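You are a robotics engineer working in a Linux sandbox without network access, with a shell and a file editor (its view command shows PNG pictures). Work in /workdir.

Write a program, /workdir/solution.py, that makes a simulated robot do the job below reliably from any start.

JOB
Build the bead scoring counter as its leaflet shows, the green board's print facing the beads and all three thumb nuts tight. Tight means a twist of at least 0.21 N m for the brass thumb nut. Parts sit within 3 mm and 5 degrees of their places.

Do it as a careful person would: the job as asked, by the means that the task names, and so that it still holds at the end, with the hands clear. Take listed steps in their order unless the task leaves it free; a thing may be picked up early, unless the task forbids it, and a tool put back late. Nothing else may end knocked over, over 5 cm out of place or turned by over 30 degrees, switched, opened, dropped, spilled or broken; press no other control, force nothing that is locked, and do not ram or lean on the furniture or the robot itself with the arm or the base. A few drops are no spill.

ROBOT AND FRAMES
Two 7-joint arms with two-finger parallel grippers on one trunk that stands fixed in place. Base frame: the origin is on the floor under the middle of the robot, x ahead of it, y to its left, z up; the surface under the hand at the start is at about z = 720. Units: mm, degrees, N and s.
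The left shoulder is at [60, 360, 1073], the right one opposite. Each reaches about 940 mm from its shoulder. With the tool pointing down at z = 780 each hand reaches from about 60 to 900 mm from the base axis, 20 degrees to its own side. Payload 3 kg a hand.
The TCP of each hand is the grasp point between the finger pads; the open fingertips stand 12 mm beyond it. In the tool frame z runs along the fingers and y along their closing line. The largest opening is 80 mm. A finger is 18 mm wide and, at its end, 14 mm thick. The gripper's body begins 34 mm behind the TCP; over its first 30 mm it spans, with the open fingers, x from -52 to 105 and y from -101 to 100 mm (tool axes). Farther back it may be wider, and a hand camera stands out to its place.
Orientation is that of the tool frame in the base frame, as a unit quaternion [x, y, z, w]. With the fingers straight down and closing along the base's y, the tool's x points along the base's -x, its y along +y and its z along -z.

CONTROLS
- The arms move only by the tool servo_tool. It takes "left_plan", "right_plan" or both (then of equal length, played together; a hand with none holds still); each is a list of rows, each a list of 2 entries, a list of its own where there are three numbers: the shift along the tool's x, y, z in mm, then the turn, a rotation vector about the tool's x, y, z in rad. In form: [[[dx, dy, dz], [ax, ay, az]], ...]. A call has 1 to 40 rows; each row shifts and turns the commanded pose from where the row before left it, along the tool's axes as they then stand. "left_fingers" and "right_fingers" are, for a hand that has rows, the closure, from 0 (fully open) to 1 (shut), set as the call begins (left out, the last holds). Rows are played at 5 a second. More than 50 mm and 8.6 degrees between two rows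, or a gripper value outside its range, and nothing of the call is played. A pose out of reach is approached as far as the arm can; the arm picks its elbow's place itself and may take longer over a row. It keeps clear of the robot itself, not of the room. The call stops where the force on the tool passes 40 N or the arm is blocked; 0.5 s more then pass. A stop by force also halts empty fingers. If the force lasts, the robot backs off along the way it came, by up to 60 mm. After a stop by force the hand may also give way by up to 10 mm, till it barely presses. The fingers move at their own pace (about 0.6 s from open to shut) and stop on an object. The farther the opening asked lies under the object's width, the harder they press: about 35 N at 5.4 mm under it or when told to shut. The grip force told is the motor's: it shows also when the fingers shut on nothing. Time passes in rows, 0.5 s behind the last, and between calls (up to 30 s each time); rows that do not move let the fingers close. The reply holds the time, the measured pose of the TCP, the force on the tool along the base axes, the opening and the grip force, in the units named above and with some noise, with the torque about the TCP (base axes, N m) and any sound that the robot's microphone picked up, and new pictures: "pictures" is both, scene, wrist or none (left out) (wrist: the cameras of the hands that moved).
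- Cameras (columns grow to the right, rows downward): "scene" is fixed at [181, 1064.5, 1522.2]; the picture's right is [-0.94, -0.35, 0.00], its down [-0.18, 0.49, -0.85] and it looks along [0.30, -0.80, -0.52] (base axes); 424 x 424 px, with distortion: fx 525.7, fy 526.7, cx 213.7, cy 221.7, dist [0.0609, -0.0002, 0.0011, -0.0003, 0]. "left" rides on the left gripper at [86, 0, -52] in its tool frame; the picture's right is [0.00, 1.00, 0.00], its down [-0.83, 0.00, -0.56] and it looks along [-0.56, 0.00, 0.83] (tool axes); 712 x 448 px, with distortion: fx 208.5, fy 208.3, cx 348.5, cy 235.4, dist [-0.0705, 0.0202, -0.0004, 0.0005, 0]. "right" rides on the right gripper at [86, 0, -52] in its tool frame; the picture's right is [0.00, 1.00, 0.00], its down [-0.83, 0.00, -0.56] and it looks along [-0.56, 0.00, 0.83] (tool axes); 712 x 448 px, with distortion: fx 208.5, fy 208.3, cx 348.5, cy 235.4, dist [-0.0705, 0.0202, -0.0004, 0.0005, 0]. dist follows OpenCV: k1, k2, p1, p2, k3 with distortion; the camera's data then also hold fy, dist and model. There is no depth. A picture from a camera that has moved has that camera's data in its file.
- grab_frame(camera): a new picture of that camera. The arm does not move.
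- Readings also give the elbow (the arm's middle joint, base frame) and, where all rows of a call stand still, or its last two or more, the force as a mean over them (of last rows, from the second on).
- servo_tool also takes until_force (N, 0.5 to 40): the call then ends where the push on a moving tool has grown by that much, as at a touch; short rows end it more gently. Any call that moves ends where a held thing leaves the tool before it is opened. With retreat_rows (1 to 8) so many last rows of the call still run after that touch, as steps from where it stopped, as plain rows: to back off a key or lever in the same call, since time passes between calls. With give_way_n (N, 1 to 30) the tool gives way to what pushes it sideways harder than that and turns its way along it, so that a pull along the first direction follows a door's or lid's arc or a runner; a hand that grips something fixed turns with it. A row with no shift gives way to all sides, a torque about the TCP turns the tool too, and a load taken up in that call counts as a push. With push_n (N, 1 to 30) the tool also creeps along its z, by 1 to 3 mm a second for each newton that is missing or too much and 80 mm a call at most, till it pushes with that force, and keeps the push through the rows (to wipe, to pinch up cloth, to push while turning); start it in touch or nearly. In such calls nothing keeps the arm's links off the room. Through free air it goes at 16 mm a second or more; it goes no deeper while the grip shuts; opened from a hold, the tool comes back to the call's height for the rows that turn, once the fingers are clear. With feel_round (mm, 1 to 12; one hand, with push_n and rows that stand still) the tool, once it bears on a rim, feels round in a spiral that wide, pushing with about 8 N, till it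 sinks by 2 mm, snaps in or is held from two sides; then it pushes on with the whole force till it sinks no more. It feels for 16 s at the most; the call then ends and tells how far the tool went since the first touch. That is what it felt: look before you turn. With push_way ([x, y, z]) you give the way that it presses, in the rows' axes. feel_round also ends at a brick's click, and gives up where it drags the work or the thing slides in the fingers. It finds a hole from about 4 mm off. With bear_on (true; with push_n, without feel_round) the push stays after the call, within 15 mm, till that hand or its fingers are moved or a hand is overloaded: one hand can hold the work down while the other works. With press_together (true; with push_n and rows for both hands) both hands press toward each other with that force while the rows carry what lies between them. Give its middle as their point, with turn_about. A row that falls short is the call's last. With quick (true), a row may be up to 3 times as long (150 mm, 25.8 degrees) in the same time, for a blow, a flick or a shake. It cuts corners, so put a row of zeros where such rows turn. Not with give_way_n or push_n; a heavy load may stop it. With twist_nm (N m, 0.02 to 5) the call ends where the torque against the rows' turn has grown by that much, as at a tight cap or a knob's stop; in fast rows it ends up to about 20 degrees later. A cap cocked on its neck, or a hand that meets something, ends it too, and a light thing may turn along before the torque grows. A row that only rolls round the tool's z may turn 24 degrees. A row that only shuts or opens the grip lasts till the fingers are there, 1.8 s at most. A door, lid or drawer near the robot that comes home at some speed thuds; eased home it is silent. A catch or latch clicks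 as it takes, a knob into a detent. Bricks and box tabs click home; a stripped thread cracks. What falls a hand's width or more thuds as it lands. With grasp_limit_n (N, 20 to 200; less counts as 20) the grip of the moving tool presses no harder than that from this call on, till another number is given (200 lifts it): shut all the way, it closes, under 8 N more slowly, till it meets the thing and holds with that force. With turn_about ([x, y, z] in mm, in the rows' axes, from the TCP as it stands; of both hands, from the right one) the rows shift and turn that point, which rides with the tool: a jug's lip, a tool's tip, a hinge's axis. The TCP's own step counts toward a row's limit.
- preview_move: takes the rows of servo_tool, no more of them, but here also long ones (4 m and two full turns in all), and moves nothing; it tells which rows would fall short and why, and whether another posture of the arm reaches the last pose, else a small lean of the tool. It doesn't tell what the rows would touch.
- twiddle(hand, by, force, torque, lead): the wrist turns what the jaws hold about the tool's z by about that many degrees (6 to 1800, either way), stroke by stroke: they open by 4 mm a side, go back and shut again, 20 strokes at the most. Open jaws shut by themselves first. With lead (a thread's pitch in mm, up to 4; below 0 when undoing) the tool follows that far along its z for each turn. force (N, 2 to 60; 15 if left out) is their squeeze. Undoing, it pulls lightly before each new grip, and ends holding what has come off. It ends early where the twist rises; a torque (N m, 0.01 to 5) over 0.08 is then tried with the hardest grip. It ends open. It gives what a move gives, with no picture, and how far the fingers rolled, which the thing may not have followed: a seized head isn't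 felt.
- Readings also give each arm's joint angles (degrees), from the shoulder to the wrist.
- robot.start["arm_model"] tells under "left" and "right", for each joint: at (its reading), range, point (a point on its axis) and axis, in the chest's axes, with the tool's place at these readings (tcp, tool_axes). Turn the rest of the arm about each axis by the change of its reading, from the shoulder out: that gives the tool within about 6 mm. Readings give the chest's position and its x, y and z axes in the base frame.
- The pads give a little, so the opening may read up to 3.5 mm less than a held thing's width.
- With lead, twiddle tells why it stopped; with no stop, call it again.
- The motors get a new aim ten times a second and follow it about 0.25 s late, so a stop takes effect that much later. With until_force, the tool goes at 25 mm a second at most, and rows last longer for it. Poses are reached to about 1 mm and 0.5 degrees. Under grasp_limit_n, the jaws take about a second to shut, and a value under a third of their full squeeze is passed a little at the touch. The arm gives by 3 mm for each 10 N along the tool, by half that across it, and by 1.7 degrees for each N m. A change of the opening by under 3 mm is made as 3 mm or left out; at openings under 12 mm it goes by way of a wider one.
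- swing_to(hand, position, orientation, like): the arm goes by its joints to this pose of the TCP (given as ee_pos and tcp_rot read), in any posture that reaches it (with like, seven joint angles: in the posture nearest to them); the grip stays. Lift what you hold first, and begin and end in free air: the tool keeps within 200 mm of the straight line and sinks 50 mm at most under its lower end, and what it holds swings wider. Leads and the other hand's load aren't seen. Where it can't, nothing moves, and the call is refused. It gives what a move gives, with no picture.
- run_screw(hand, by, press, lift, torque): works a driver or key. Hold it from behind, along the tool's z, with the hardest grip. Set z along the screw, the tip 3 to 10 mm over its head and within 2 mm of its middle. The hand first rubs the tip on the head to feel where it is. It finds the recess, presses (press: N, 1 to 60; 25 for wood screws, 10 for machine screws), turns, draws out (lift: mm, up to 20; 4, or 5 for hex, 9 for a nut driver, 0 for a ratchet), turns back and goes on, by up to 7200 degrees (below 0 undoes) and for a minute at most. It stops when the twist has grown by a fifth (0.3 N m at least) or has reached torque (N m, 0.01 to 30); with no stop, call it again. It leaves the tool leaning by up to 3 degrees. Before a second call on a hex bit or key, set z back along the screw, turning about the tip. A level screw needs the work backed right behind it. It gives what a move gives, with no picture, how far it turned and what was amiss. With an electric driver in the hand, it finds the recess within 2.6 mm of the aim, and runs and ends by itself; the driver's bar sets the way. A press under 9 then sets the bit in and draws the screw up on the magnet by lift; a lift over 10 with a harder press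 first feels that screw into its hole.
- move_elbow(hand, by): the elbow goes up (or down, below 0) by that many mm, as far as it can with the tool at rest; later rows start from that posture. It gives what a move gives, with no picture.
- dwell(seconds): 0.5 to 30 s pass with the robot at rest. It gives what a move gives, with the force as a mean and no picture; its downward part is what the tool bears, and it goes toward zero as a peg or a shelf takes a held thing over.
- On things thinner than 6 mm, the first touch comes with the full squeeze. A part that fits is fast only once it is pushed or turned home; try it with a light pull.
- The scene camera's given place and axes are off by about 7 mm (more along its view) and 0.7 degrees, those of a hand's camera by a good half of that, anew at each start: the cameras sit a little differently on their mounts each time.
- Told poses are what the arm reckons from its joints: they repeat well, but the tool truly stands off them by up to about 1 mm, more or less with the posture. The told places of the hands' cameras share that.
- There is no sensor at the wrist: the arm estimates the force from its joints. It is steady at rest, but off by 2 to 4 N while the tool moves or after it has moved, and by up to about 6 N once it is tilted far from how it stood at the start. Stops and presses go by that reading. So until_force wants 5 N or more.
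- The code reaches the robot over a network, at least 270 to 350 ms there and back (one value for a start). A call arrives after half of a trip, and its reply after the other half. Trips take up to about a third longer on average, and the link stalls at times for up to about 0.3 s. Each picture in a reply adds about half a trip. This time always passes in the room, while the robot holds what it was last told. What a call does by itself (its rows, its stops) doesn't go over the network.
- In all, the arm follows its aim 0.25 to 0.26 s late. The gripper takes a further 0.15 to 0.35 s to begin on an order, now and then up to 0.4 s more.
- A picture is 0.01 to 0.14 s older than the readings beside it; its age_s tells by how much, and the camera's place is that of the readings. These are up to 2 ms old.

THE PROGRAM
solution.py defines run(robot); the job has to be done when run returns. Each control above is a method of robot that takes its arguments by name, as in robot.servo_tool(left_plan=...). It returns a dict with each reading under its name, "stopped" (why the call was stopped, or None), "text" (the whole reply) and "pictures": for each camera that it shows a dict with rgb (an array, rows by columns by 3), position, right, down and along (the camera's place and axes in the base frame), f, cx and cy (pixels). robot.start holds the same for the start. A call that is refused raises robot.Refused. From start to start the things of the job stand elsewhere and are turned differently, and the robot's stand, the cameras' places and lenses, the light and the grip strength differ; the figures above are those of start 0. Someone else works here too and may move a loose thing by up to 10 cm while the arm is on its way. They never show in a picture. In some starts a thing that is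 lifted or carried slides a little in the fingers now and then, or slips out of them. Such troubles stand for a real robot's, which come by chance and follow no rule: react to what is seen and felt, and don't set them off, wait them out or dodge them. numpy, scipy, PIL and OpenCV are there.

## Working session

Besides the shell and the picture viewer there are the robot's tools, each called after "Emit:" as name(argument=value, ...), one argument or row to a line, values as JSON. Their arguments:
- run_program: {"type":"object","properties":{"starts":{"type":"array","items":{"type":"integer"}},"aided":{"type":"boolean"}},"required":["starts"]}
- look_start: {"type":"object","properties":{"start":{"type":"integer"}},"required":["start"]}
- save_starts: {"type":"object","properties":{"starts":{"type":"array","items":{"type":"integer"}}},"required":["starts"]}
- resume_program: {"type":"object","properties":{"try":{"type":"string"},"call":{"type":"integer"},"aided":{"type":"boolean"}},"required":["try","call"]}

Start 0 reads:
time_s: 0.0
left_ee_pos: [555.5, 221.1, 978.5]
left_tcp_rot: [0.0, 1.0, 0.0, 0.0]
left_force: [0.0, 0.0, 0.0]
left_wrist_torque: [0.0, 0.0, 0.0]
left_finger_gap: 80.0
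left_gripper_force: 0.1
left_joint angles: [11.0, 1.3, 4.6, 131.8, -0.1, 47.0, 15.7]
left_elbow: [146.0, 335.9, 1387.3]
right_ee_pos: [667.1, -186.0, 1022.4]
right_tcp_rot: [0.001, 1.0, 0.0, 0.001]
right_force: [0.0, 0.0, 0.0]
right_wrist_torque: [0.0, 0.0, 0.0]
right_finger_gap: 80.0
right_gripper_force: 0.1
right_joint angles: [12.1, 16.8, 4.3, 103.6, -1.5, 59.6, 17.0]
right_elbow: [225.1, -317.9, 1351.9]
chest position: [0.1, -0.0, 1072.9]
chest axes: [[1.0, 0.0, 0.0], [0.0, 1.0, 0.0], [0.0, 0.0, 1.0]]
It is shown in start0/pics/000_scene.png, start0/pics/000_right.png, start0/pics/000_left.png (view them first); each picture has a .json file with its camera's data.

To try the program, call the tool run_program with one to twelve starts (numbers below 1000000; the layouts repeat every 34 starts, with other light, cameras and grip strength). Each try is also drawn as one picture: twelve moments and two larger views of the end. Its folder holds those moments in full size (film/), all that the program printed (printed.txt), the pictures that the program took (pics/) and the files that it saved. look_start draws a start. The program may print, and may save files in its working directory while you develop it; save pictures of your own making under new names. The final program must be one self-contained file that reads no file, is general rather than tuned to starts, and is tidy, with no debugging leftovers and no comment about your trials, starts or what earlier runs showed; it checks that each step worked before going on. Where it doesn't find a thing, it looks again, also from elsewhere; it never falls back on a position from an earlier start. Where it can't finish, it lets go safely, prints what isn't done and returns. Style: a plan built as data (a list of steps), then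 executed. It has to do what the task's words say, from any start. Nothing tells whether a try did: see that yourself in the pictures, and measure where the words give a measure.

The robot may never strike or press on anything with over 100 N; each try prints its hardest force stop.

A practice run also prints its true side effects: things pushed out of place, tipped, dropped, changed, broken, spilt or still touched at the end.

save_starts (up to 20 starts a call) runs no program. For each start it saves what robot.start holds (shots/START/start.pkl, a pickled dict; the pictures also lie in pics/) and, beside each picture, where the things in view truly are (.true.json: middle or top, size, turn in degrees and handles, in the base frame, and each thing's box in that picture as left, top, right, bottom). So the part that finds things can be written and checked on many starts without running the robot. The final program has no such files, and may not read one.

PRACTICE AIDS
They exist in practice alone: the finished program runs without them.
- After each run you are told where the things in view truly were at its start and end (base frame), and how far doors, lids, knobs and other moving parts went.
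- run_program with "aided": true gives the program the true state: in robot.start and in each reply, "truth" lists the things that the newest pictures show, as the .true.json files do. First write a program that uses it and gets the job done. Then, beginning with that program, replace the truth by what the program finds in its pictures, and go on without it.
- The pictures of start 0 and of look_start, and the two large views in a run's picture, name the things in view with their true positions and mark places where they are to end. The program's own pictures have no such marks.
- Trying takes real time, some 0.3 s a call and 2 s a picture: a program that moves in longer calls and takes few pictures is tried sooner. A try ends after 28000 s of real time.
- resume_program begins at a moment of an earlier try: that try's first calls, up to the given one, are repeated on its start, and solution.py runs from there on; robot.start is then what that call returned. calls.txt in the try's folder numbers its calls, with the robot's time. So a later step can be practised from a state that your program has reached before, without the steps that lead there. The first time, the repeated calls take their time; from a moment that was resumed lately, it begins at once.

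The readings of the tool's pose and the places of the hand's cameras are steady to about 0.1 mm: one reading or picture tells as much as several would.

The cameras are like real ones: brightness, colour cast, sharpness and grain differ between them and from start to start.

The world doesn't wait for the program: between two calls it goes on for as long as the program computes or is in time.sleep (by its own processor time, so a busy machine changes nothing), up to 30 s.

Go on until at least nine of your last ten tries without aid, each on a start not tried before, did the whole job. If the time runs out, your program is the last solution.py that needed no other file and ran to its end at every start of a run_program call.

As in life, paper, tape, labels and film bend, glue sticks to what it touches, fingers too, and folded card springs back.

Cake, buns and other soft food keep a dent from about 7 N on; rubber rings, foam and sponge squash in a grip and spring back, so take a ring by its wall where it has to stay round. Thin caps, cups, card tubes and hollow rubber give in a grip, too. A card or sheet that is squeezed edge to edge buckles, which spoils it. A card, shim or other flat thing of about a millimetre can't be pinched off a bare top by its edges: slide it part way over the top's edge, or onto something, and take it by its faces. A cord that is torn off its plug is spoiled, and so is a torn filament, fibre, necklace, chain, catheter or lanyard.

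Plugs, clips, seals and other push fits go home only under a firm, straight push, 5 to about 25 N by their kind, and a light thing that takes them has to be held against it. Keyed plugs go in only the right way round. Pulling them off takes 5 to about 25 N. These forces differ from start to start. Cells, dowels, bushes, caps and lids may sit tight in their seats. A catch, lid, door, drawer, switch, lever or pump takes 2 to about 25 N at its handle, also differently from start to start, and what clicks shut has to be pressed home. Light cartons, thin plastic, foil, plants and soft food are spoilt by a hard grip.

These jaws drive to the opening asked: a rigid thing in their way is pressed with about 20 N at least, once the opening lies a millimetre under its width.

```bash
cd /workdir; ls -laR . | head -50; cat start0/pics/*.json; nproc; free -g; python3 -V
```

```text
.:
total 16
drwxr-xr-x  4 agent agent 4096 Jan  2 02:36 .
drwxr-xr-x 22 root  root  4096 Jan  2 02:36 ..
drwxr-xr-x  2 agent agent 4096 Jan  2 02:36 pics
drwxr-xr-x  3 agent agent 4096 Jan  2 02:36 start0

./pics:
total 8
drwxr-xr-x 2 agent agent 4096 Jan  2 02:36 .
drwxr-xr-x 4 agent agent 4096 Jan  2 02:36 ..

./start0:
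total 12
drwxr-xr-x 3 agent agent 4096 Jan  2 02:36 .
drwxr-xr-x 4 agent agent 4096 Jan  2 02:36 ..
drwxr-xr-x 2 agent agent 4096 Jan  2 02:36 pics

./start0/pics:
total 1200
drwxr-xr-x 2 agent agent   4096 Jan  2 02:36 .
drwxr-xr-x 3 agent agent   4096 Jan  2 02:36 ..
-rw-r--r-- 1 agent agent    273 Jan  1  1970 000_left.json
-rw-r--r-- 1 agent agent 397147 Jan  1  1970 000_left.png
-rw-r--r-- 1 agent agent    274 Jan  1  1970 000_right.json
-rw-r--r-- 1 agent agent 530720 Jan  1  1970 000_right.png
-rw-r--r-- 1 agent agent    276 Jan  1  1970 000_scene.json
-rw-r--r-- 1 agent agent 278119 Jan  1  1970 000_scene.png
{"position": [468.9, 222.5, 1030.4], "right": [0.001, 1.0, -0.0005], "down": [0.8271, -0.0006, 0.5621], "along": [0.5621, -0.0009, -0.8271], "f": 208.5, "cx": 348.5, "cy": 235.4, "fy": 208.3, "dist": [-0.0705, 0.0202, -0.0004, 0.0005, 0], "model": "radial", "age_s": 0.042}{"position": [580.6, -185.5, 1075.6], "right": [0.002, 1.0, -0.0004], "down": [0.8262, -0.0015, 0.5634], "along": [0.5634, -0.0014, -0.8262], "f": 208.5, "cx": 348.5, "cy": 235.4, "fy": 208.3, "dist": [-0.0705, 0.0202, -0.0004, 0.0005, 0], "model": "radial", "age_s": 0.032}{"position": [181.0, 1064.5, 1522.2], "right": [-0.9369, -0.3495, 0.0], "down": [-0.1819, 0.4875, -0.854], "along": [0.2985, -0.8001, -0.5203], "f": 525.7, "cx": 213.7, "cy": 221.7, "fy": 526.7, "dist": [0.0609, -0.0002, 0.0011, -0.0003, 0], "model": "radial", "age_s": 0.026}2
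               total        used        free      shared  buff/cache   available
Mem:               3           0           3           0           0           3
Swap:              0           0           0
Python 3.13.15
```

View /workdir/start0/pics/000_scene.png

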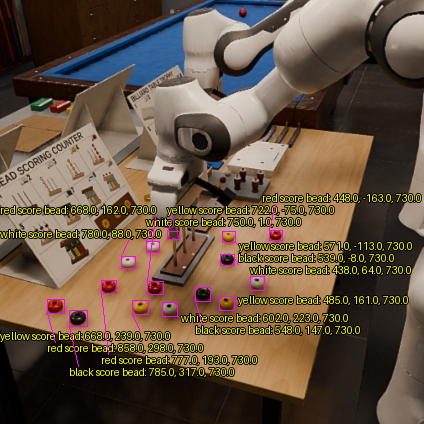

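View /workdir/start0/pics/000_left.png

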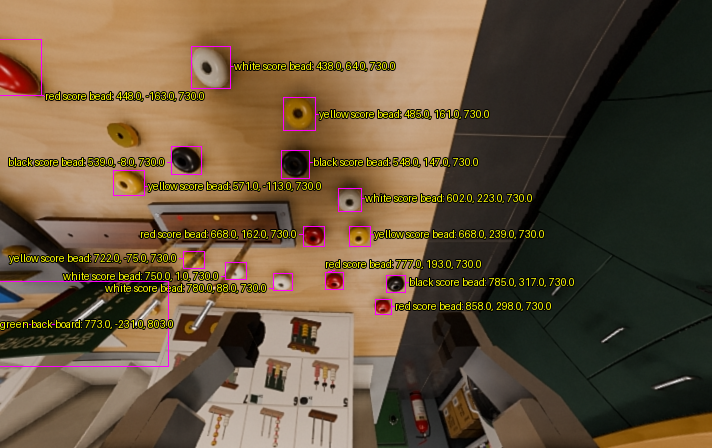

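View /workdir/start0/pics/000_right.png

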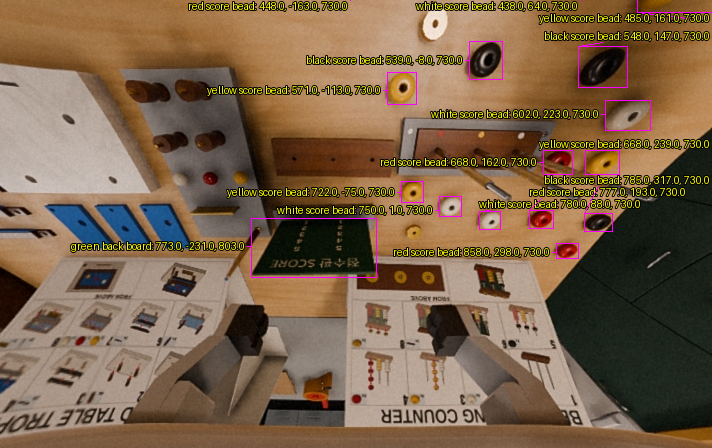

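Emit:
save_starts(
  starts=[0,1,2,3,4,5,6,7,8,9,10,11,12,13,14,15,16,17,18,19],
)

```text
shots/0: start.pkl, pics/000_scene.true.json, pics/000_right.true.json, pics/000_left.true.json
shots/1: start.pkl, pics/000_scene.true.json, pics/000_right.true.json, pics/000_left.true.json
shots/2: start.pkl, pics/000_scene.true.json, pics/000_right.true.json, pics/000_left.true.json
shots/3: start.pkl, pics/000_scene.true.json, pics/000_right.true.json, pics/000_left.true.json
shots/4: start.pkl, pics/000_scene.true.json, pics/000_right.true.json, pics/000_left.true.json
shots/5: start.pkl, pics/000_scene.true.json, pics/000_right.true.json, pics/000_left.true.json
shots/6: start.pkl, pics/000_scene.true.json, pics/000_right.true.json, pics/000_left.true.json
shots/7: start.pkl, pics/000_scene.true.json, pics/000_right.true.json, pics/000_left.true.json
shots/8: start.pkl, pics/000_scene.true.json, pics/000_right.true.json, pics/000_left.true.json
shots/9: start.pkl, pics/000_scene.true.json, pics/000_right.true.json, pics/000_left.true.json
shots/10: start.pkl, pics/000_scene.true.json, pics/000_right.true.json, pics/000_left.true.json
shots/11: start.pkl, pics/000_scene.true.json, pics/000_right.true.json, pics/000_left.true.json
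shots/12: start.pkl, pics/000_scene.true.json, pics/000_right.true.json, pics/000_left.true.json
shots/13: start.pkl, pics/000_scene.true.json, pics/000_right.true.json, pics/000_left.true.json
shots/14: start.pkl, pics/000_scene.true.json, pics/000_right.true.json, pics/000_left.true.json
shots/15: start.pkl, pics/000_scene.true.json, pics/000_right.true.json, pics/000_left.true.json
shots/16: start.pkl, pics/000_scene.true.json, pics/000_right.true.json, pics/000_left.true.json
shots/17: start.pkl, pics/000_scene.true.json, pics/000_right.true.json, pics/000_left.true.json
shots/18: start.pkl, pics/000_scene.true.json, pics/000_right.true.json, pics/000_left.true.json
shots/19: start.pkl, pics/000_scene.true.json, pics/000_right.true.json, pics/000_left.true.json
```

```bash
cd /workdir; ls -R shots | head -40; pip list 2>/dev/null
```

```text
shots:
0
1
10
11
12
13
14
15
16
17
18
19
2
3
4
5
6
7
8
9

shots/0:
pics
start.pkl

shots/0/pics:
000_left.json
000_left.png
000_left.true.json
000_right.json
000_right.png
000_right.true.json
000_scene.json
000_scene.png
000_scene.true.json

shots/1:
pics
start.pkl
```

```bash
cd /workdir; cat shots/0/pics/000_right.true.json; echo; cat shots/0/pics/000_scene.true.json | head -c 1500; python3 -c "
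import pickle
d=pickle.load(open('shots/0/start.pkl','rb'))
for k,v in d.items():
    if k=='pictures':
        for c,p in v.items(): print(c,{a:(b if a!='rgb' else b.shape) for a,b in p.items()})
    else: print(k,repr(v))
import numpy,scipy,cv2,PIL;print(numpy.__version__,scipy.__version__,cv2.__version__,PIL.__version__)
"; python3 -c "import matplotlib"; python3 -c "import sklearn"; python3 -c "import torch"; which gcc g++ cc
```

```text
{"time_s": 0.0, "things": [{"name": "white score bead", "centre": [602.0, 223.0, 730.0], "size": [36.0, 34.0, 20.0], "yaw": 18.0, "tilt": 0, "foot_top_z": [720.0, 740.0], "box": [605, 100, 650, 130]}, {"name": "white score bead", "centre": [438.0, 64.0, 730.0], "size": [36.0, 34.0, 20.0], "yaw": -150.0, "tilt": 0, "foot_top_z": [720.0, 740.0], "box": [584, -63, 605, -54]}, {"name": "white score bead", "centre": [780.0, 88.0, 730.0], "size": [36.0, 34.0, 20.0], "yaw": -118.0, "tilt": 0, "foot_top_z": [720.0, 740.0], "box": [479, 211, 500, 229]}, {"name": "white score bead", "centre": [750.0, 1.0, 730.0], "size": [36.0, 34.0, 20.0], "yaw": -81.0, "tilt": 0, "foot_top_z": [720.0, 740.0], "box": [439, 196, 461, 216]}, {"name": "black score bead", "centre": [548.0, 147.0, 730.0], "size": [36.0, 34.0, 20.0], "yaw": -44.0, "tilt": 0, "foot_top_z": [720.0, 740.0], "box": [578, 46, 627, 87]}, {"name": "yellow score bead", "centre": [571.0, -113.0, 730.0], "size": [36.0, 34.0, 20.0], "yaw": 28.0, "tilt": 0, "foot_top_z": [720.0, 740.0], "box": [387, 72, 416, 104]}, {"name": "yellow score bead", "centre": [722.0, -75.0, 730.0], "size": [36.0, 34.0, 20.0], "yaw": -163.0, "tilt": 0, "foot_top_z": [720.0, 740.0], "box": [401, 181, 423, 202]}, {"name": "yellow score bead", "centre": [485.0, 161.0, 730.0], "size": [36.0, 34.0, 20.0], "yaw": -172.0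, "tilt": 0, "foot_top_z": [720.0, 740.0], "box": [637, -75, 737, 12]}, {"name": "yellow score bead", "centre": [668.0, 239.0, 730.0], "size": [36.0, 34.0, 20.0], "yaw": 15.0, "tilt": 0, "foot_top_z": [720.0, 740.0], "box": [585, 150, 619, 174]}, {"name": "black score bead", "centre": [539.0, -8.0, 730.0], "size": [36.0, 34.0, 20.0], "yaw": 22.0, "tilt": 0, "foot_top_z": [720.0, 740.0], "box": [469, 41, 502, 79]}, {"name": "red score bead", "centre": [858.0, 298.0, 730.0], "size": [36.0, 34.0, 20.0], "yaw": -164.0, "tilt": 0, "foot_top_z": [720.0, 740.0], "box": [556, 243, 578, 258]}, {"name": "red score bead", "centre": [777.0, 193.0, 730.0], "size": [36.0, 34.0, 20.0], "yaw": -141.0, "tilt": 0, "foot_top_z": [720.0, 740.0], "box": [529, 210, 553, 228]}, {"name": "red score bead", "centre": [448.0, -163.0, 730.0], "size": [36.0, 34.0, 20.0], "yaw": -84.0, "tilt": 0, "foot_top_z": [720.0, 740.0], "box": [354, -44, 386, -24]}, {"name": "red score bead", "centre": [668.0, 162.0, 730.0], "size": [36.0, 34.0, 20.0], "yaw": 43.0, "tilt": 0, "foot_top_z": [720.0, 740.0], "box": [543, 150, 572, 174]}, {"name": "black score bead", "centre": [785.0, 317.0, 730.0], "size": [36.0, 34.0, 20.0], "yaw": 65.0, "tilt": 0, "foot_top_z": [720.0, 740.0], "box": [584, 213, 612, 231]}, {"name": "green back board", "centre": [773.0, -231.0, 803.0], "size": [160.0, 4.0, 159.0], "yaw": -89.0, "tilt": 2, "foot_top_z": [724.0, 883.0], "box": [251, 218, 376, 277]}]}
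{"time_s": 0.0, "things": [{"name": "white score bead", "centre": [602.0, 223.0, 730.0], "size": [36.0, 34.0, 20.0], "yaw": 18.0, "tilt": 0, "foot_top_z": [720.0, 740.0], "box": [162, 302, 177, 316]}, {"name": "white score bead", "centre": [438.0, 64.0, 730.0], "size": [36.0, 34.0, 20.0], "yaw": -150.0, "tilt": 0, "foot_top_z": [720.0, 740.0], "box": [250, 276, 264, 290]}, {"name": "white score bead", "centre": [780.0, 88.0, 730.0], "size": [36.0, 34.0, 20.0], "yaw": -118.0, "tilt": 0, "foot_top_z": [720.0, 740.0], "box": [121, 256, 135, 268]}, {"name": "white score bead", "centre": [750.0, 1.0, 730.0], "size": [36.0, 34.0, 20.0], "yaw": -81.0, "tilt": 0, "foot_top_z": [720.0, 740.0], "box": [146, 241, 159, 252]}, {"name": "black score bead", "centre": [548.0, 147.0, 730.0], "size": [36.0, 34.0, 20.0], "yaw": -44.0, "tilt": 0, "foot_top_z": [720.0, 740.0], "box": [195, 287, 210, 301]}, {"name": "yellow score bead", "centre": [571.0, -113.0, 730.0], "size": [36.0, 34.0, 20.0], "yaw": 28.0, "tilt": 0, "foot_top_z": [720.0, 740.0], "box": [222, 231, 235, 242]}, {"name": "yellow score bead", "centre": [722.0, -75.0, 730.0], "size": [36.0, 34.0, 20.0], "yaw": -163.0, "tilt": 0, "foot_top_z": [720.0, 740.0], "box": [167, 231, 179, 239]}, {"name": "yellow score bead", "centre": [485.0, 161.0, 730.0], "size": [36.0, 34.0, 20.0], "yaw": -172.0, "tilt": 0, "foot_top_z": [720.0, 740.0], "box": [219, 296, 234, 310]}, {"name": "yellow score bead", "centre": [668.0, 239.0, 730.0], "size": stopped None
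text 'time_s: 0.0\nleft_ee_pos: [555.5, 221.1, 978.5]\nleft_tcp_rot: [0.0, 1.0, 0.0, 0.0]\nleft_force: [0.0, 0.0, 0.0]\nleft_wrist_torque: [0.0, 0.0, 0.0]\nleft_finger_gap: 80.0\nleft_gripper_force: 0.1\nleft_joint angles: [11.0, 1.3, 4.6, 131.8, -0.1, 47.0, 15.7]\nleft_elbow: [146.0, 335.9, 1387.3]\nright_ee_pos: [667.1, -186.0, 1022.4]\nright_tcp_rot: [0.001, 1.0, 0.0, 0.001]\nright_force: [0.0, 0.0, 0.0]\nright_wrist_torque: [0.0, 0.0, 0.0]\nright_finger_gap: 80.0\nright_gripper_force: 0.1\nright_joint angles: [12.1, 16.8, 4.3, 103.6, -1.5, 59.6, 17.0]\nright_elbow: [225.1, -317.9, 1351.9]\nchest position: [0.1, -0.0, 1072.9]\nchest axes: [[1.0, 0.0, 0.0], [0.0, 1.0, 0.0], [0.0, 0.0, 1.0]]'
time_s 0.0
left_ee_pos [555.5, 221.1, 978.5]
left_tcp_rot [0.0, 1.0, 0.0, 0.0]
left_force [0.0, 0.0, 0.0]
left_wrist_torque [0.0, 0.0, 0.0]
left_finger_gap 80.0
left_gripper_force 0.1
left_joint angles [11.0, 1.3, 4.6, 131.8, -0.1, 47.0, 15.7]
left_elbow [146.0, 335.9, 1387.3]
right_ee_pos [667.1, -186.0, 1022.4]
right_tcp_rot [0.001, 1.0, 0.0, 0.001]
right_force [0.0, 0.0, 0.0]
right_wrist_torque [0.0, 0.0, 0.0]
right_finger_gap 80.0
right_gripper_force 0.1
right_joint angles [12.1, 16.8, 4.3, 103.6, -1.5, 59.6, 17.0]
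right_elbow [225.1, -317.9, 1351.9]
chest position [0.1, -0.0, 1072.9]
chest axes [[1.0, 0.0, 0.0], [0.0, 1.0, 0.0], [0.0, 0.0, 1.0]]
scene {'position': array([ 181. , 1064.5, 1522.2]), 'right': array([-0.9369, -0.3495,  0.    ]), 'down': array([-0.1819,  0.4875, -0.854 ]), 'along': array([ 0.2985, -0.8001, -0.5203]), 'f': 525.7, 'cx': 213.7, 'cy': 221.7, 'fy': 526.7, 'dist': array([ 0.0609, -0.0002,  0.0011, -0.0003,  0.    ]), 'model': 'radial', 'age_s': 0.026, 'rgb': (424, 424, 3)}
right {'position': array([ 580.6, -185.5, 1075.6]), 'right': array([ 2.e-03,  1.e+00, -4.e-04]), 'down': array([ 0.8262, -0.0015,  0.5634]), 'along': array([ 0.5634, -0.0014, -0.8262]), 'f': 208.5, 'cx': 348.5, 'cy': 235.4, 'fy': 208.3, 'dist': array([-0.0705,  0.0202, -0.0004,  0.0005,  0.    ]), 'model': 'radial', 'age_s': 0.032, 'rgb': (448, 712, 3)}
left {'position': array([ 468.9,  222.5, 1030.4]), 'right': array([ 1.e-03,  1.e+00, -5.e-04]), 'down': array([ 8.271e-01, -6.000e-04,  5.621e-01]), 'along': array([ 0.5621, -0.0009, -0.8271]), 'f': 208.5, 'cx': 348.5, 'cy': 235.4, 'fy': 208.3, 'dist': array([-0.0705,  0.0202, -0.0004,  0.0005,  0.    ]), 'model': 'radial', 'age_s': 0.042, 'rgb': (448, 712, 3)}
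arm_model {'left': {'at': [11.03, 1.26, 4.62, 131.76, -0.13, 46.98, 15.75], 'range': [[-164.0, 164.0], [-99.0, 99.0], [-164.0, 164.0], [6.0, 174.0], [-164.0, 164.0], [-33.0, 179.0], [-209.0, 119.0]], 'point': [[60.0, 360.0, 0.0], [60.0, 360.0, 0.0], [66.8, 358.7, 315.9], [146.3, 336.4, 314.1], [470.7, 245.1, 112.4], [470.7, 245.1, 112.4], [555.4, 221.2, 5.4]], 'axis': [[0.0, 0.0, -1.0], [0.1914, 0.9815, 0.0], [-0.0216, 0.0042, -0.9998], [0.2698, 0.9629, -0.0018], [-0.7037, 0.1984, 0.6823], [0.2713, 0.9625, -0.0001], [0.0001, 0.0001, 1.0]], 'slides': [False, False, False, False, False, False, False], 'tcp': [555.4, 221.2, -94.6], 'tool_axes': [[-1.0, -0.0001, 0.0001], [-0.0001, 1.0, -0.0001], [-0.0001, -0.0001, -1.0]]}, 'right': {'at': [12.08, 16.77, 4.3, 103.57, -1.48, 59.63, 17.0], 'range': [[-164.0, 164.0], [-99.0, 99.0], [-164.0, 164.0], [6.0, 174.0], [-164.0, 164.0], [-33.0, 179.0], [-209.0, 119.0]], 'point': [[60.0, -360.0, 0.0], [60.0, -360.0, 0.0], [149.1, -340.9, 302.6], [224.9, -318.4, 278.8], [582.5, -211.7, 156.4], [582.5, -211.7, 156.4], [666.9, -186.1, 49.6]], 'axis': [[0.0, 0.0, 1.0], [-0.2093, 0.9779, 0.0], [0.2821, 0.0604, 0.9575], [-0.279, 0.9601, 0.0217], [0.8262, 0.2514, -0.5042], [-0.2915, 0.9566, -0.0006], [0.0016, -0.0001, -1.0]], 'slides': [False, False, False, False, False, False, False], 'tcp': [667.0, -186.1, -50.4], 'tool_axes': [[-1.0, 0.0009, -0.0016], [0.0009, 1.0, -0.0001], [0.0016, -0.0001, -1.0]]}}
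2.3.5 1.16.1 4.12.0 12.3.0Traceback (most recent call last):
  File "<string>", line 1, in <module>
    import matplotlib
ModuleNotFoundError: No module named 'matplotlib'
Traceback (most recent call last):
  File "<string>", line 1, in <module>
    import sklearn
ModuleNotFoundError: No module named 'sklearn'
Traceback (most recent call last):
  File "<string>", line 1, in <module>
    import torch
ModuleNotFoundError: No module named 'torch'
which: no gcc in (/usr/local/sbin:/usr/local/bin:/usr/sbin:/usr/bin:/sbin:/bin)
which: no g++ in (/usr/local/sbin:/usr/local/bin:/usr/sbin:/usr/bin:/sbin:/bin)
which: no cc in (/usr/local/sbin:/usr/local/bin:/usr/sbin:/usr/bin:/sbin:/bin)
```

Emit:
save_starts(
  starts=[20,21,22,23,24,25,26,27,28,29,30,31,32,33],
)

```text
shots/20: start.pkl, pics/000_scene.true.json, pics/000_right.true.json, pics/000_left.true.json
shots/21: start.pkl, pics/000_scene.true.json, pics/000_right.true.json, pics/000_left.true.json
shots/22: start.pkl, pics/000_scene.true.json, pics/000_right.true.json, pics/000_left.true.json
shots/23: start.pkl, pics/000_scene.true.json, pics/000_right.true.json, pics/000_left.true.json
shots/24: start.pkl, pics/000_scene.true.json, pics/000_right.true.json, pics/000_left.true.json
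shots/25: start.pkl, pics/000_scene.true.json, pics/000_right.true.json, pics/000_left.true.json
shots/26: start.pkl, pics/000_scene.true.json, pics/000_right.true.json, pics/000_left.true.json
shots/27: start.pkl, pics/000_scene.true.json, pics/000_right.true.json, pics/000_left.true.json
shots/28: start.pkl, pics/000_scene.true.json, pics/000_right.true.json, pics/000_left.true.json
shots/29: start.pkl, pics/000_scene.true.json, pics/000_right.true.json, pics/000_left.true.json
shots/30: start.pkl, pics/000_scene.true.json, pics/000_right.true.json, pics/000_left.true.json
shots/31: start.pkl, pics/000_scene.true.json, pics/000_right.true.json, pics/000_left.true.json
shots/32: start.pkl, pics/000_scene.true.json, pics/000_right.true.json, pics/000_left.true.json
shots/33: start.pkl, pics/000_scene.true.json, pics/000_right.true.json, pics/000_left.true.json
```

```bash
cd /workdir; mkdir -p v; cat > mont.py <<'E'
import sys,cv2,numpy as np
def mont(ims,cols,out,scale=1):
    ims=[cv2.resize(i,None,fx=scale,fy=scale,interpolation=cv2.INTER_CUBIC) if scale!=1 else i for i in ims]
    h=max(i.shape[0] for i in ims);w=max(i.shape[1] for i in ims)
    rows=(len(ims)+cols-1)//cols
    M=np.zeros((rows*h,cols*w,3),np.uint8)
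    for k,i in enumerate(ims):
        if i.ndim==2: i=cv2.cvtColor(i,cv2.COLOR_GRAY2BGR)
        M[k//cols*h:k//cols*h+i.shape[0],k%cols*w:k%cols*w+i.shape[1]]=i
    cv2.imwrite(out,M)
E
python3 -c "
from mont import *
mont([cv2.imread(f'shots/{s}/pics/000_scene.png') for s in range(12)],4,'v/a.png')
im=cv2.imread('shots/0/pics/000_right.png')[::-1,::-1]
mont([im],1,'v/b.png',2.5)
"
```

```text
(no output)
```

View /workdir/v/a.png

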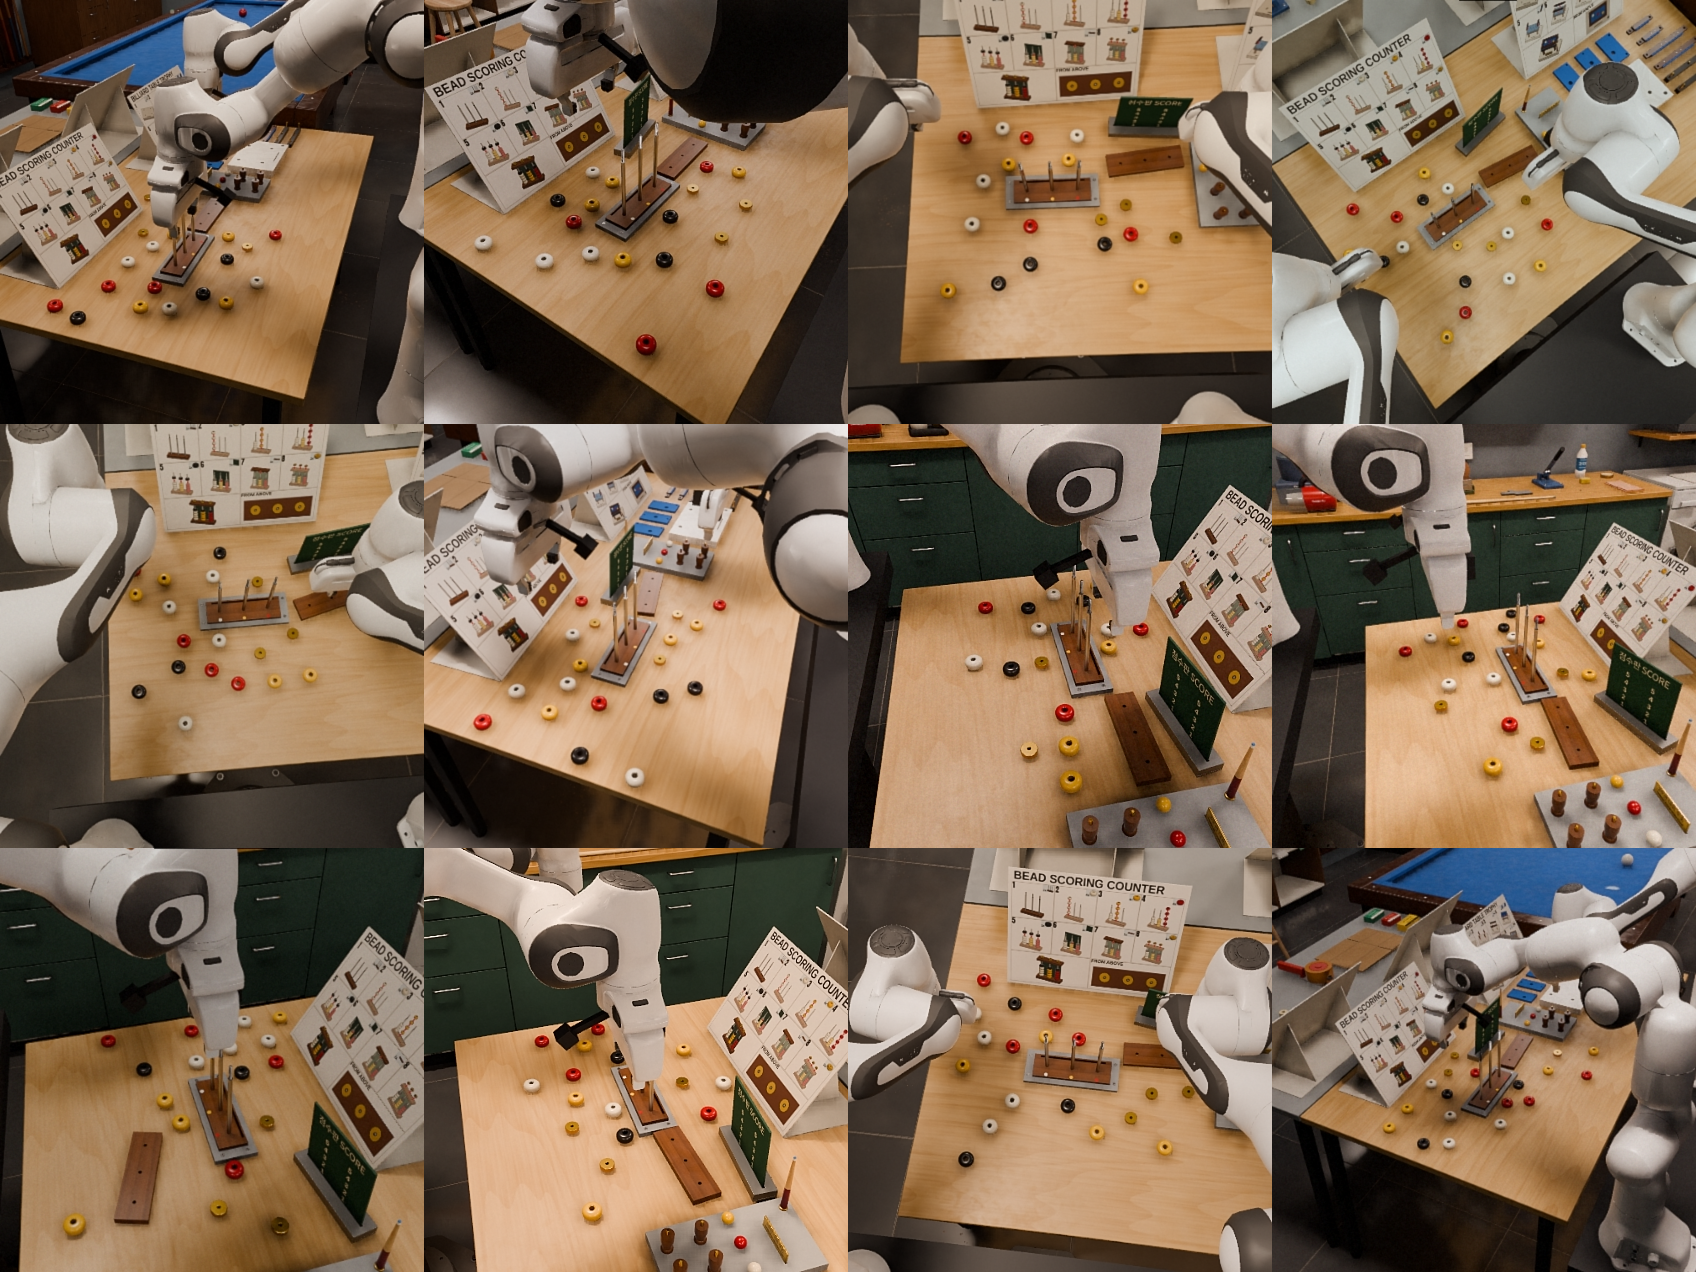

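View /workdir/v/b.png

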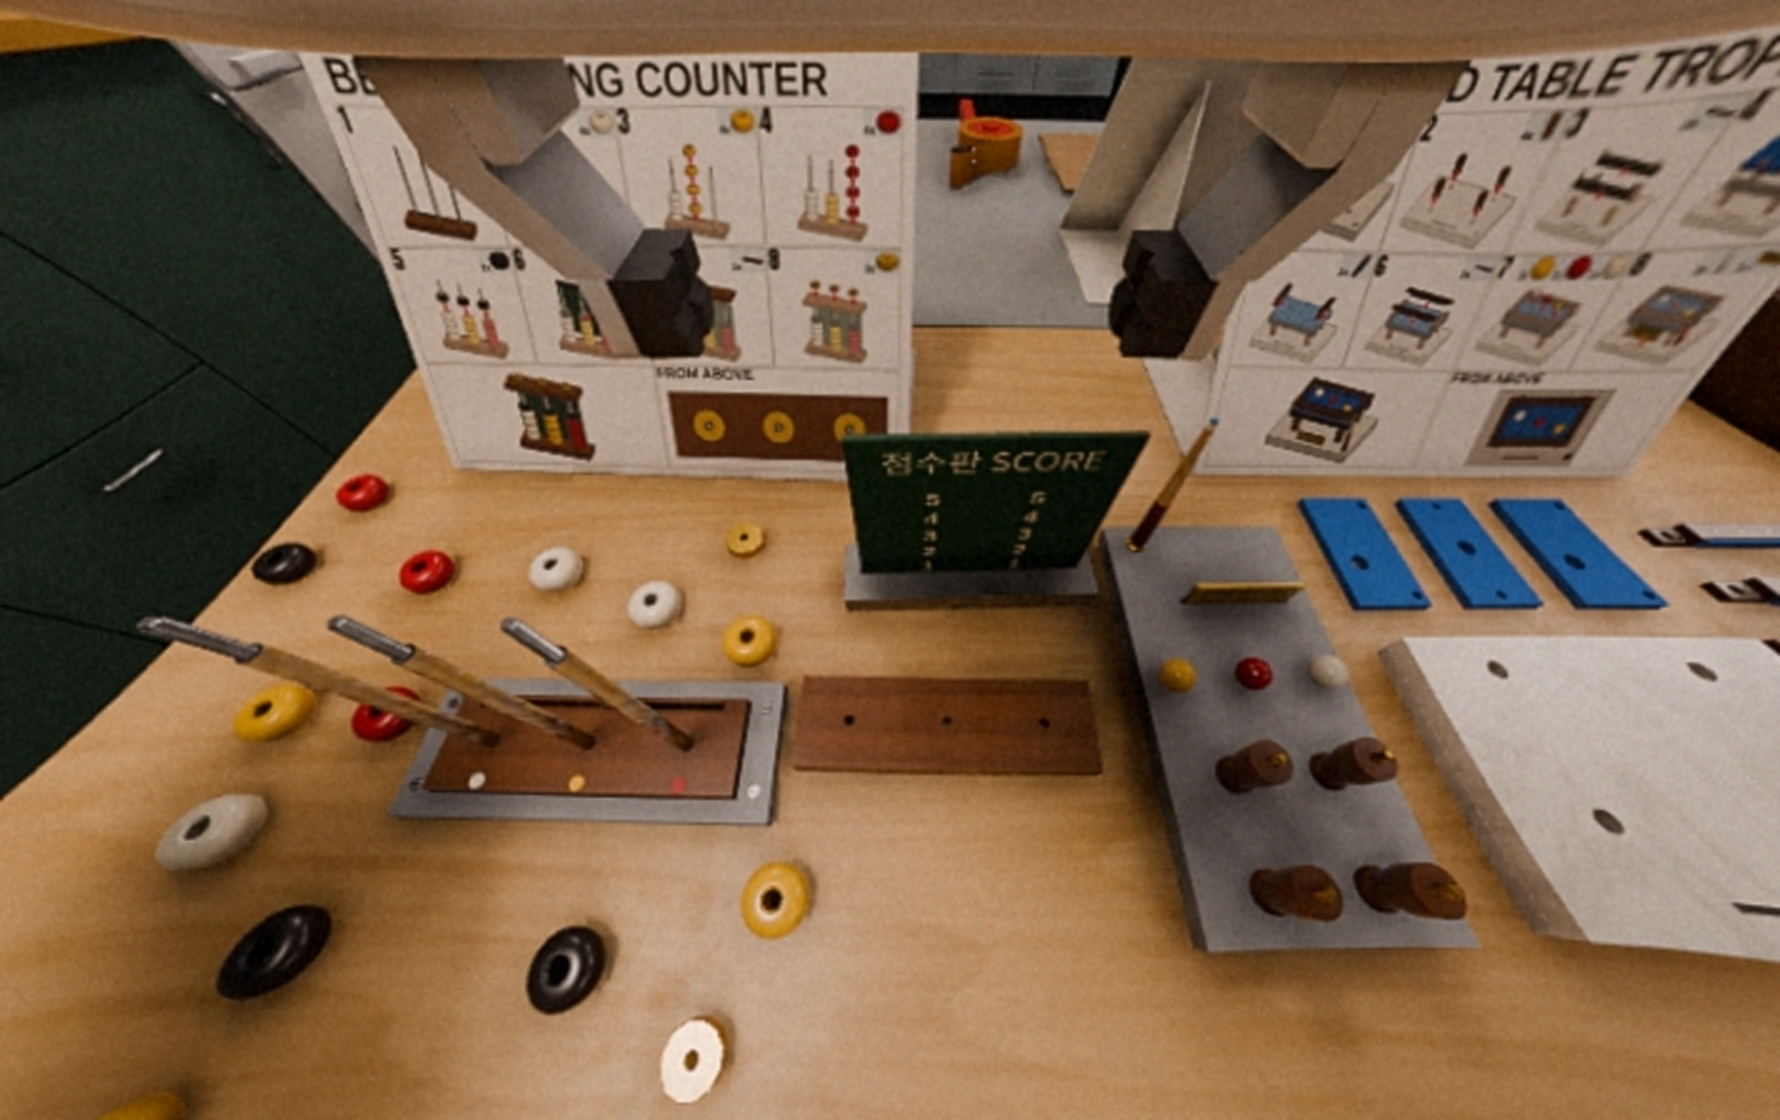

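```bash
cd /workdir; python3 -c "
from mont import *
mont([cv2.imread(f'shots/{s}/pics/000_scene.png') for s in range(12,34)],5,'v/a.png',0.9)
import json,pickle
for s in range(34):
    T={}
    for c in ['scene','left','right']:
        for t in json.load(open(f'shots/{s}/pics/000_{c}.true.json'))['things']:
            T[(t['name'],tuple(t['centre']))]=t
    d=pickle.load(open(f'shots/{s}/start.pkl','rb'))
    B=np.array([k[1] for k in T if 'bead' in k[0]])
    print(s,len(B),B.min(0),B.max(0),[(k[0],k[1],t['yaw'],t['tilt']) for k,t in T.items() if 'bead' not in k[0]],d['left_ee_pos'],d['right_ee_pos'],d['chest position'])
"
```

```text
0 15 [ 438. -163.  730.] [858. 317. 730.] [('green back board', (773.0, -231.0, 803.0), -89.0, 2)] [555.5, 221.1, 978.5] [667.1, -186.0, 1022.4] [0.1, -0.0, 1072.9]
1 15 [ 338. -383.  730.] [796. 161. 730.] [('green back board', (769.0, -367.0, 803.0), -79.0, 2)] [589.5, 21.2, 1075.0] [472.1, -449.8, 1041.2] [0.0, 0.0, 1072.8]
2 15 [ 358. -237.  730.] [773. 211. 730.] [('green back board', (759.0, -280.0, 803.0), -94.0, 2)] [610.4, 228.4, 1069.7] [575.2, -358.7, 1038.6] [0.1, -0.0, 1073.0]
3 15 [ 333. -289.  730.] [799. 224. 730.] [('green back board', (772.0, -312.0, 803.0), -80.0, 2)] [533.9, 206.2, 1069.5] [483.3, -297.8, 1059.2] [0.1, -0.1, 1073.2]
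4 15 [ 324. -135.  730.] [771. 290. 730.] [('green back board', (725.0, -216.0, 803.0), -83.0, 2)] [608.9, 285.5, 1076.0] [528.8, -187.0, 988.8] [-0.1, 0.1, 1072.9]
5 15 [ 406. -336.  730.] [796. 233. 730.] [('green back board', (707.0, -327.0, 803.0), -91.0, 2)] [676.8, 106.1, 1060.8] [463.9, -302.0, 982.3] [-0.0, 0.0, 1073.1]
6 15 [ 376. -336.  730.] [782. 214. 730.] [('green back board', (730.0, -270.0, 803.0), -83.0, 2)] [570.0, 216.3, 1005.1] [595.8, -208.1, 973.9] [0.1, -0.1, 1073.0]
7 15 [ 416. -263.  730.] [849. 306. 730.] [('green back board', (864.0, -215.0, 803.0), -75.0, 2)] [527.6, 235.0, 995.2] [478.9, -185.6, 1039.7] [0.1, -0.0, 1072.9]
8 15 [ 298. -164.  730.] [834. 309. 730.] [('green back board', (738.0, -217.0, 803.0), -81.0, 2)] [460.9, 351.4, 1048.4] [540.1, -101.4, 1046.9] [-0.2, -0.1, 1073.1]
9 15 [ 419. -365.  730.] [841. 206. 730.] [('green back board', (786.0, -333.0, 803.0), -93.0, 2)] [551.7, 171.1, 1010.1] [544.7, -349.1, 1041.9] [0.1, -0.1, 1072.9]
10 15 [ 350. -274.  730.] [822. 230. 730.] [('green back board', (750.0, -274.0, 803.0), -100.0, 2)] [564.8, 254.6, 1008.1] [603.2, -291.1, 1018.2] [-0.1, -0.0, 1073.0]
11 15 [ 356. -327.  730.] [786. 306. 730.] [('green back board', (718.0, -201.0, 803.0), -92.0, 2)] [601.0, 215.2, 1067.2] [472.7, -214.7, 1034.9] [0.0, 0.0, 1073.0]
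12 15 [ 367. -235.  730.] [762. 322. 730.] [('green back board', (784.0, -140.0, 803.0), -87.0, 2)] [609.9, 233.0, 1073.8] [541.9, -188.2, 1065.3] [0.0, -0.2, 1072.9]
13 15 [ 377. -302.  730.] [905. 335. 730.] [('green back board', (750.0, -179.0, 803.0), -77.0, 2)] [482.1, 190.7, 1077.2] [493.3, -158.0, 1031.1] [-0.1, 0.0, 1073.1]
14 15 [ 393. -253.  730.] [811. 374. 730.] [('green back board', (730.0, -120.0, 803.0), -80.0, 2)] [485.0, 275.2, 998.1] [653.2, -108.1, 1011.5] [-0.0, 0.1, 1072.8]
15 15 [ 374. -319.  730.] [798. 272. 730.] [('green back board', (739.0, -266.0, 803.0), -96.0, 2)] [642.1, 233.2, 1025.3] [527.3, -291.0, 1005.4] [-0.0, 0.0, 1073.0]
16 15 [ 472. -297.  730.] [863. 263. 730.] [('green back board', (846.0, -251.0, 803.0), -103.0, 2)] [605.4, 104.5, 1043.8] [547.5, -366.9, 1001.6] [-0.1, -0.1, 1073.0]
17 15 [ 329. -270.  730.] [804. 341. 730.] [('green back board', (764.0, -197.0, 803.0), -101.0, 2)] [448.3, 300.7, 997.6] [620.1, -243.1, 1047.8] [0.1, -0.0, 1073.0]
18 15 [ 446. -247.  730.] [849. 249. 730.] [('green back board', (798.0, -267.0, 803.0), -90.0, 2)] [514.6, 233.4, 1049.6] [530.0, -267.5, 1076.3] [-0.0, -0.0, 1072.9]
19 15 [ 341. -292.  730.] [864. 151. 730.] [('green back board', (796.0, -355.0, 803.0), -73.0, 2)] [511.7, 106.0, 1061.1] [545.6, -413.0, 995.2] [0.1, 0.2, 1073.0]
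20 15 [ 415. -107.  730.] [893. 364. 730.] [('green back board', (770.0, -166.0, 803.0), -88.0, 2)] [514.4, 407.1, 996.4] [557.8, -113.3, 1049.3] [0.1, 0.2, 1072.9]
21 15 [ 377. -376.  730.] [850. 195. 730.] [('green back board', (766.0, -278.0, 803.0), -105.0, 2)] [608.5, 228.0, 991.6] [526.0, -262.3, 1031.5] [0.3, -0.1, 1073.0]
22 15 [ 444. -237.  730.] [828. 321. 730.] [('green back board', (809.0, -196.0, 803.0), -80.0, 2)] [562.4, 328.5, 998.8] [629.4, -114.0, 974.5] [0.1, -0.1, 1072.9]
23 15 [ 376. -203.  730.] [819. 319. 730.] [('green back board', (739.0, -219.0, 803.0), -92.0, 2)] [572.2, 271.2, 1004.1] [642.5, -258.0, 1040.0] [0.1, 0.1, 1073.0]
24 15 [ 452. -362.  730.] [899. 292. 730.] [('green back board', (826.0, -281.0, 803.0), -85.0, 2)] [543.7, 151.8, 1006.2] [491.4, -246.3, 1039.3] [-0.1, -0.1, 1073.0]
25 15 [ 292. -273.  730.] [748. 319. 730.] [('green back board', (730.0, -220.0, 803.0), -94.0, 2)] [594.7, 272.1, 1067.5] [516.6, -198.2, 1074.7] [0.2, 0.0, 1073.0]
26 15 [ 376. -185.  730.] [780. 314. 730.] [('green back board', (740.0, -199.0, 803.0), -73.0, 2)] [467.9, 242.3, 989.7] [651.8, -248.8, 1023.0] [0.1, 0.0, 1073.0]
27 15 [ 501. -291.  730.] [837. 338. 730.] [('green back board', (837.0, -167.0, 803.0), -90.0, 2)] [608.4, 275.5, 1036.4] [630.9, -239.0, 1015.5] [0.0, -0.0, 1073.0]
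28 15 [ 361. -366.  730.] [770. 241. 730.] [('green back board', (748.0, -229.0, 803.0), -84.0, 2)] [636.1, 269.2, 1006.2] [571.7, -311.4, 1014.3] [-0.1, -0.2, 1073.1]
29 15 [ 376. -348.  730.] [821. 217. 730.] [('green back board', (770.0, -306.0, 803.0), -89.0, 2)] [491.7, 147.5, 984.7] [568.6, -265.0, 1001.4] [0.0, -0.1, 1073.0]
30 15 [ 408. -201.  730.] [802. 258. 730.] [('green back board', (785.0, -280.0, 803.0), -91.0, 2)] [602.1, 301.2, 1015.4] [492.6, -229.3, 1050.6] [0.0, -0.1, 1073.0]
31 15 [ 291. -293.  730.] [770. 292. 730.] [('green back board', (734.0, -261.0, 803.0), -91.0, 2)] [480.4, 72.4, 1022.1] [452.4, -283.1, 1042.7] [-0.0, 0.1, 1073.1]
32 15 [ 427. -354.  730.] [802. 167. 730.] [('green back board', (755.0, -283.0, 803.0), -95.0, 2)] [671.5, 142.7, 1043.3] [557.9, -389.6, 1020.3] [-0.2, -0.0, 1073.0]
33 15 [ 442. -230.  730.] [824. 309. 730.] [('green back board', (774.0, -167.0, 803.0), -94.0, 2)] [523.2, 221.3, 1020.5] [526.9, -280.0, 980.7] [-0.0, -0.0, 1072.7]
```

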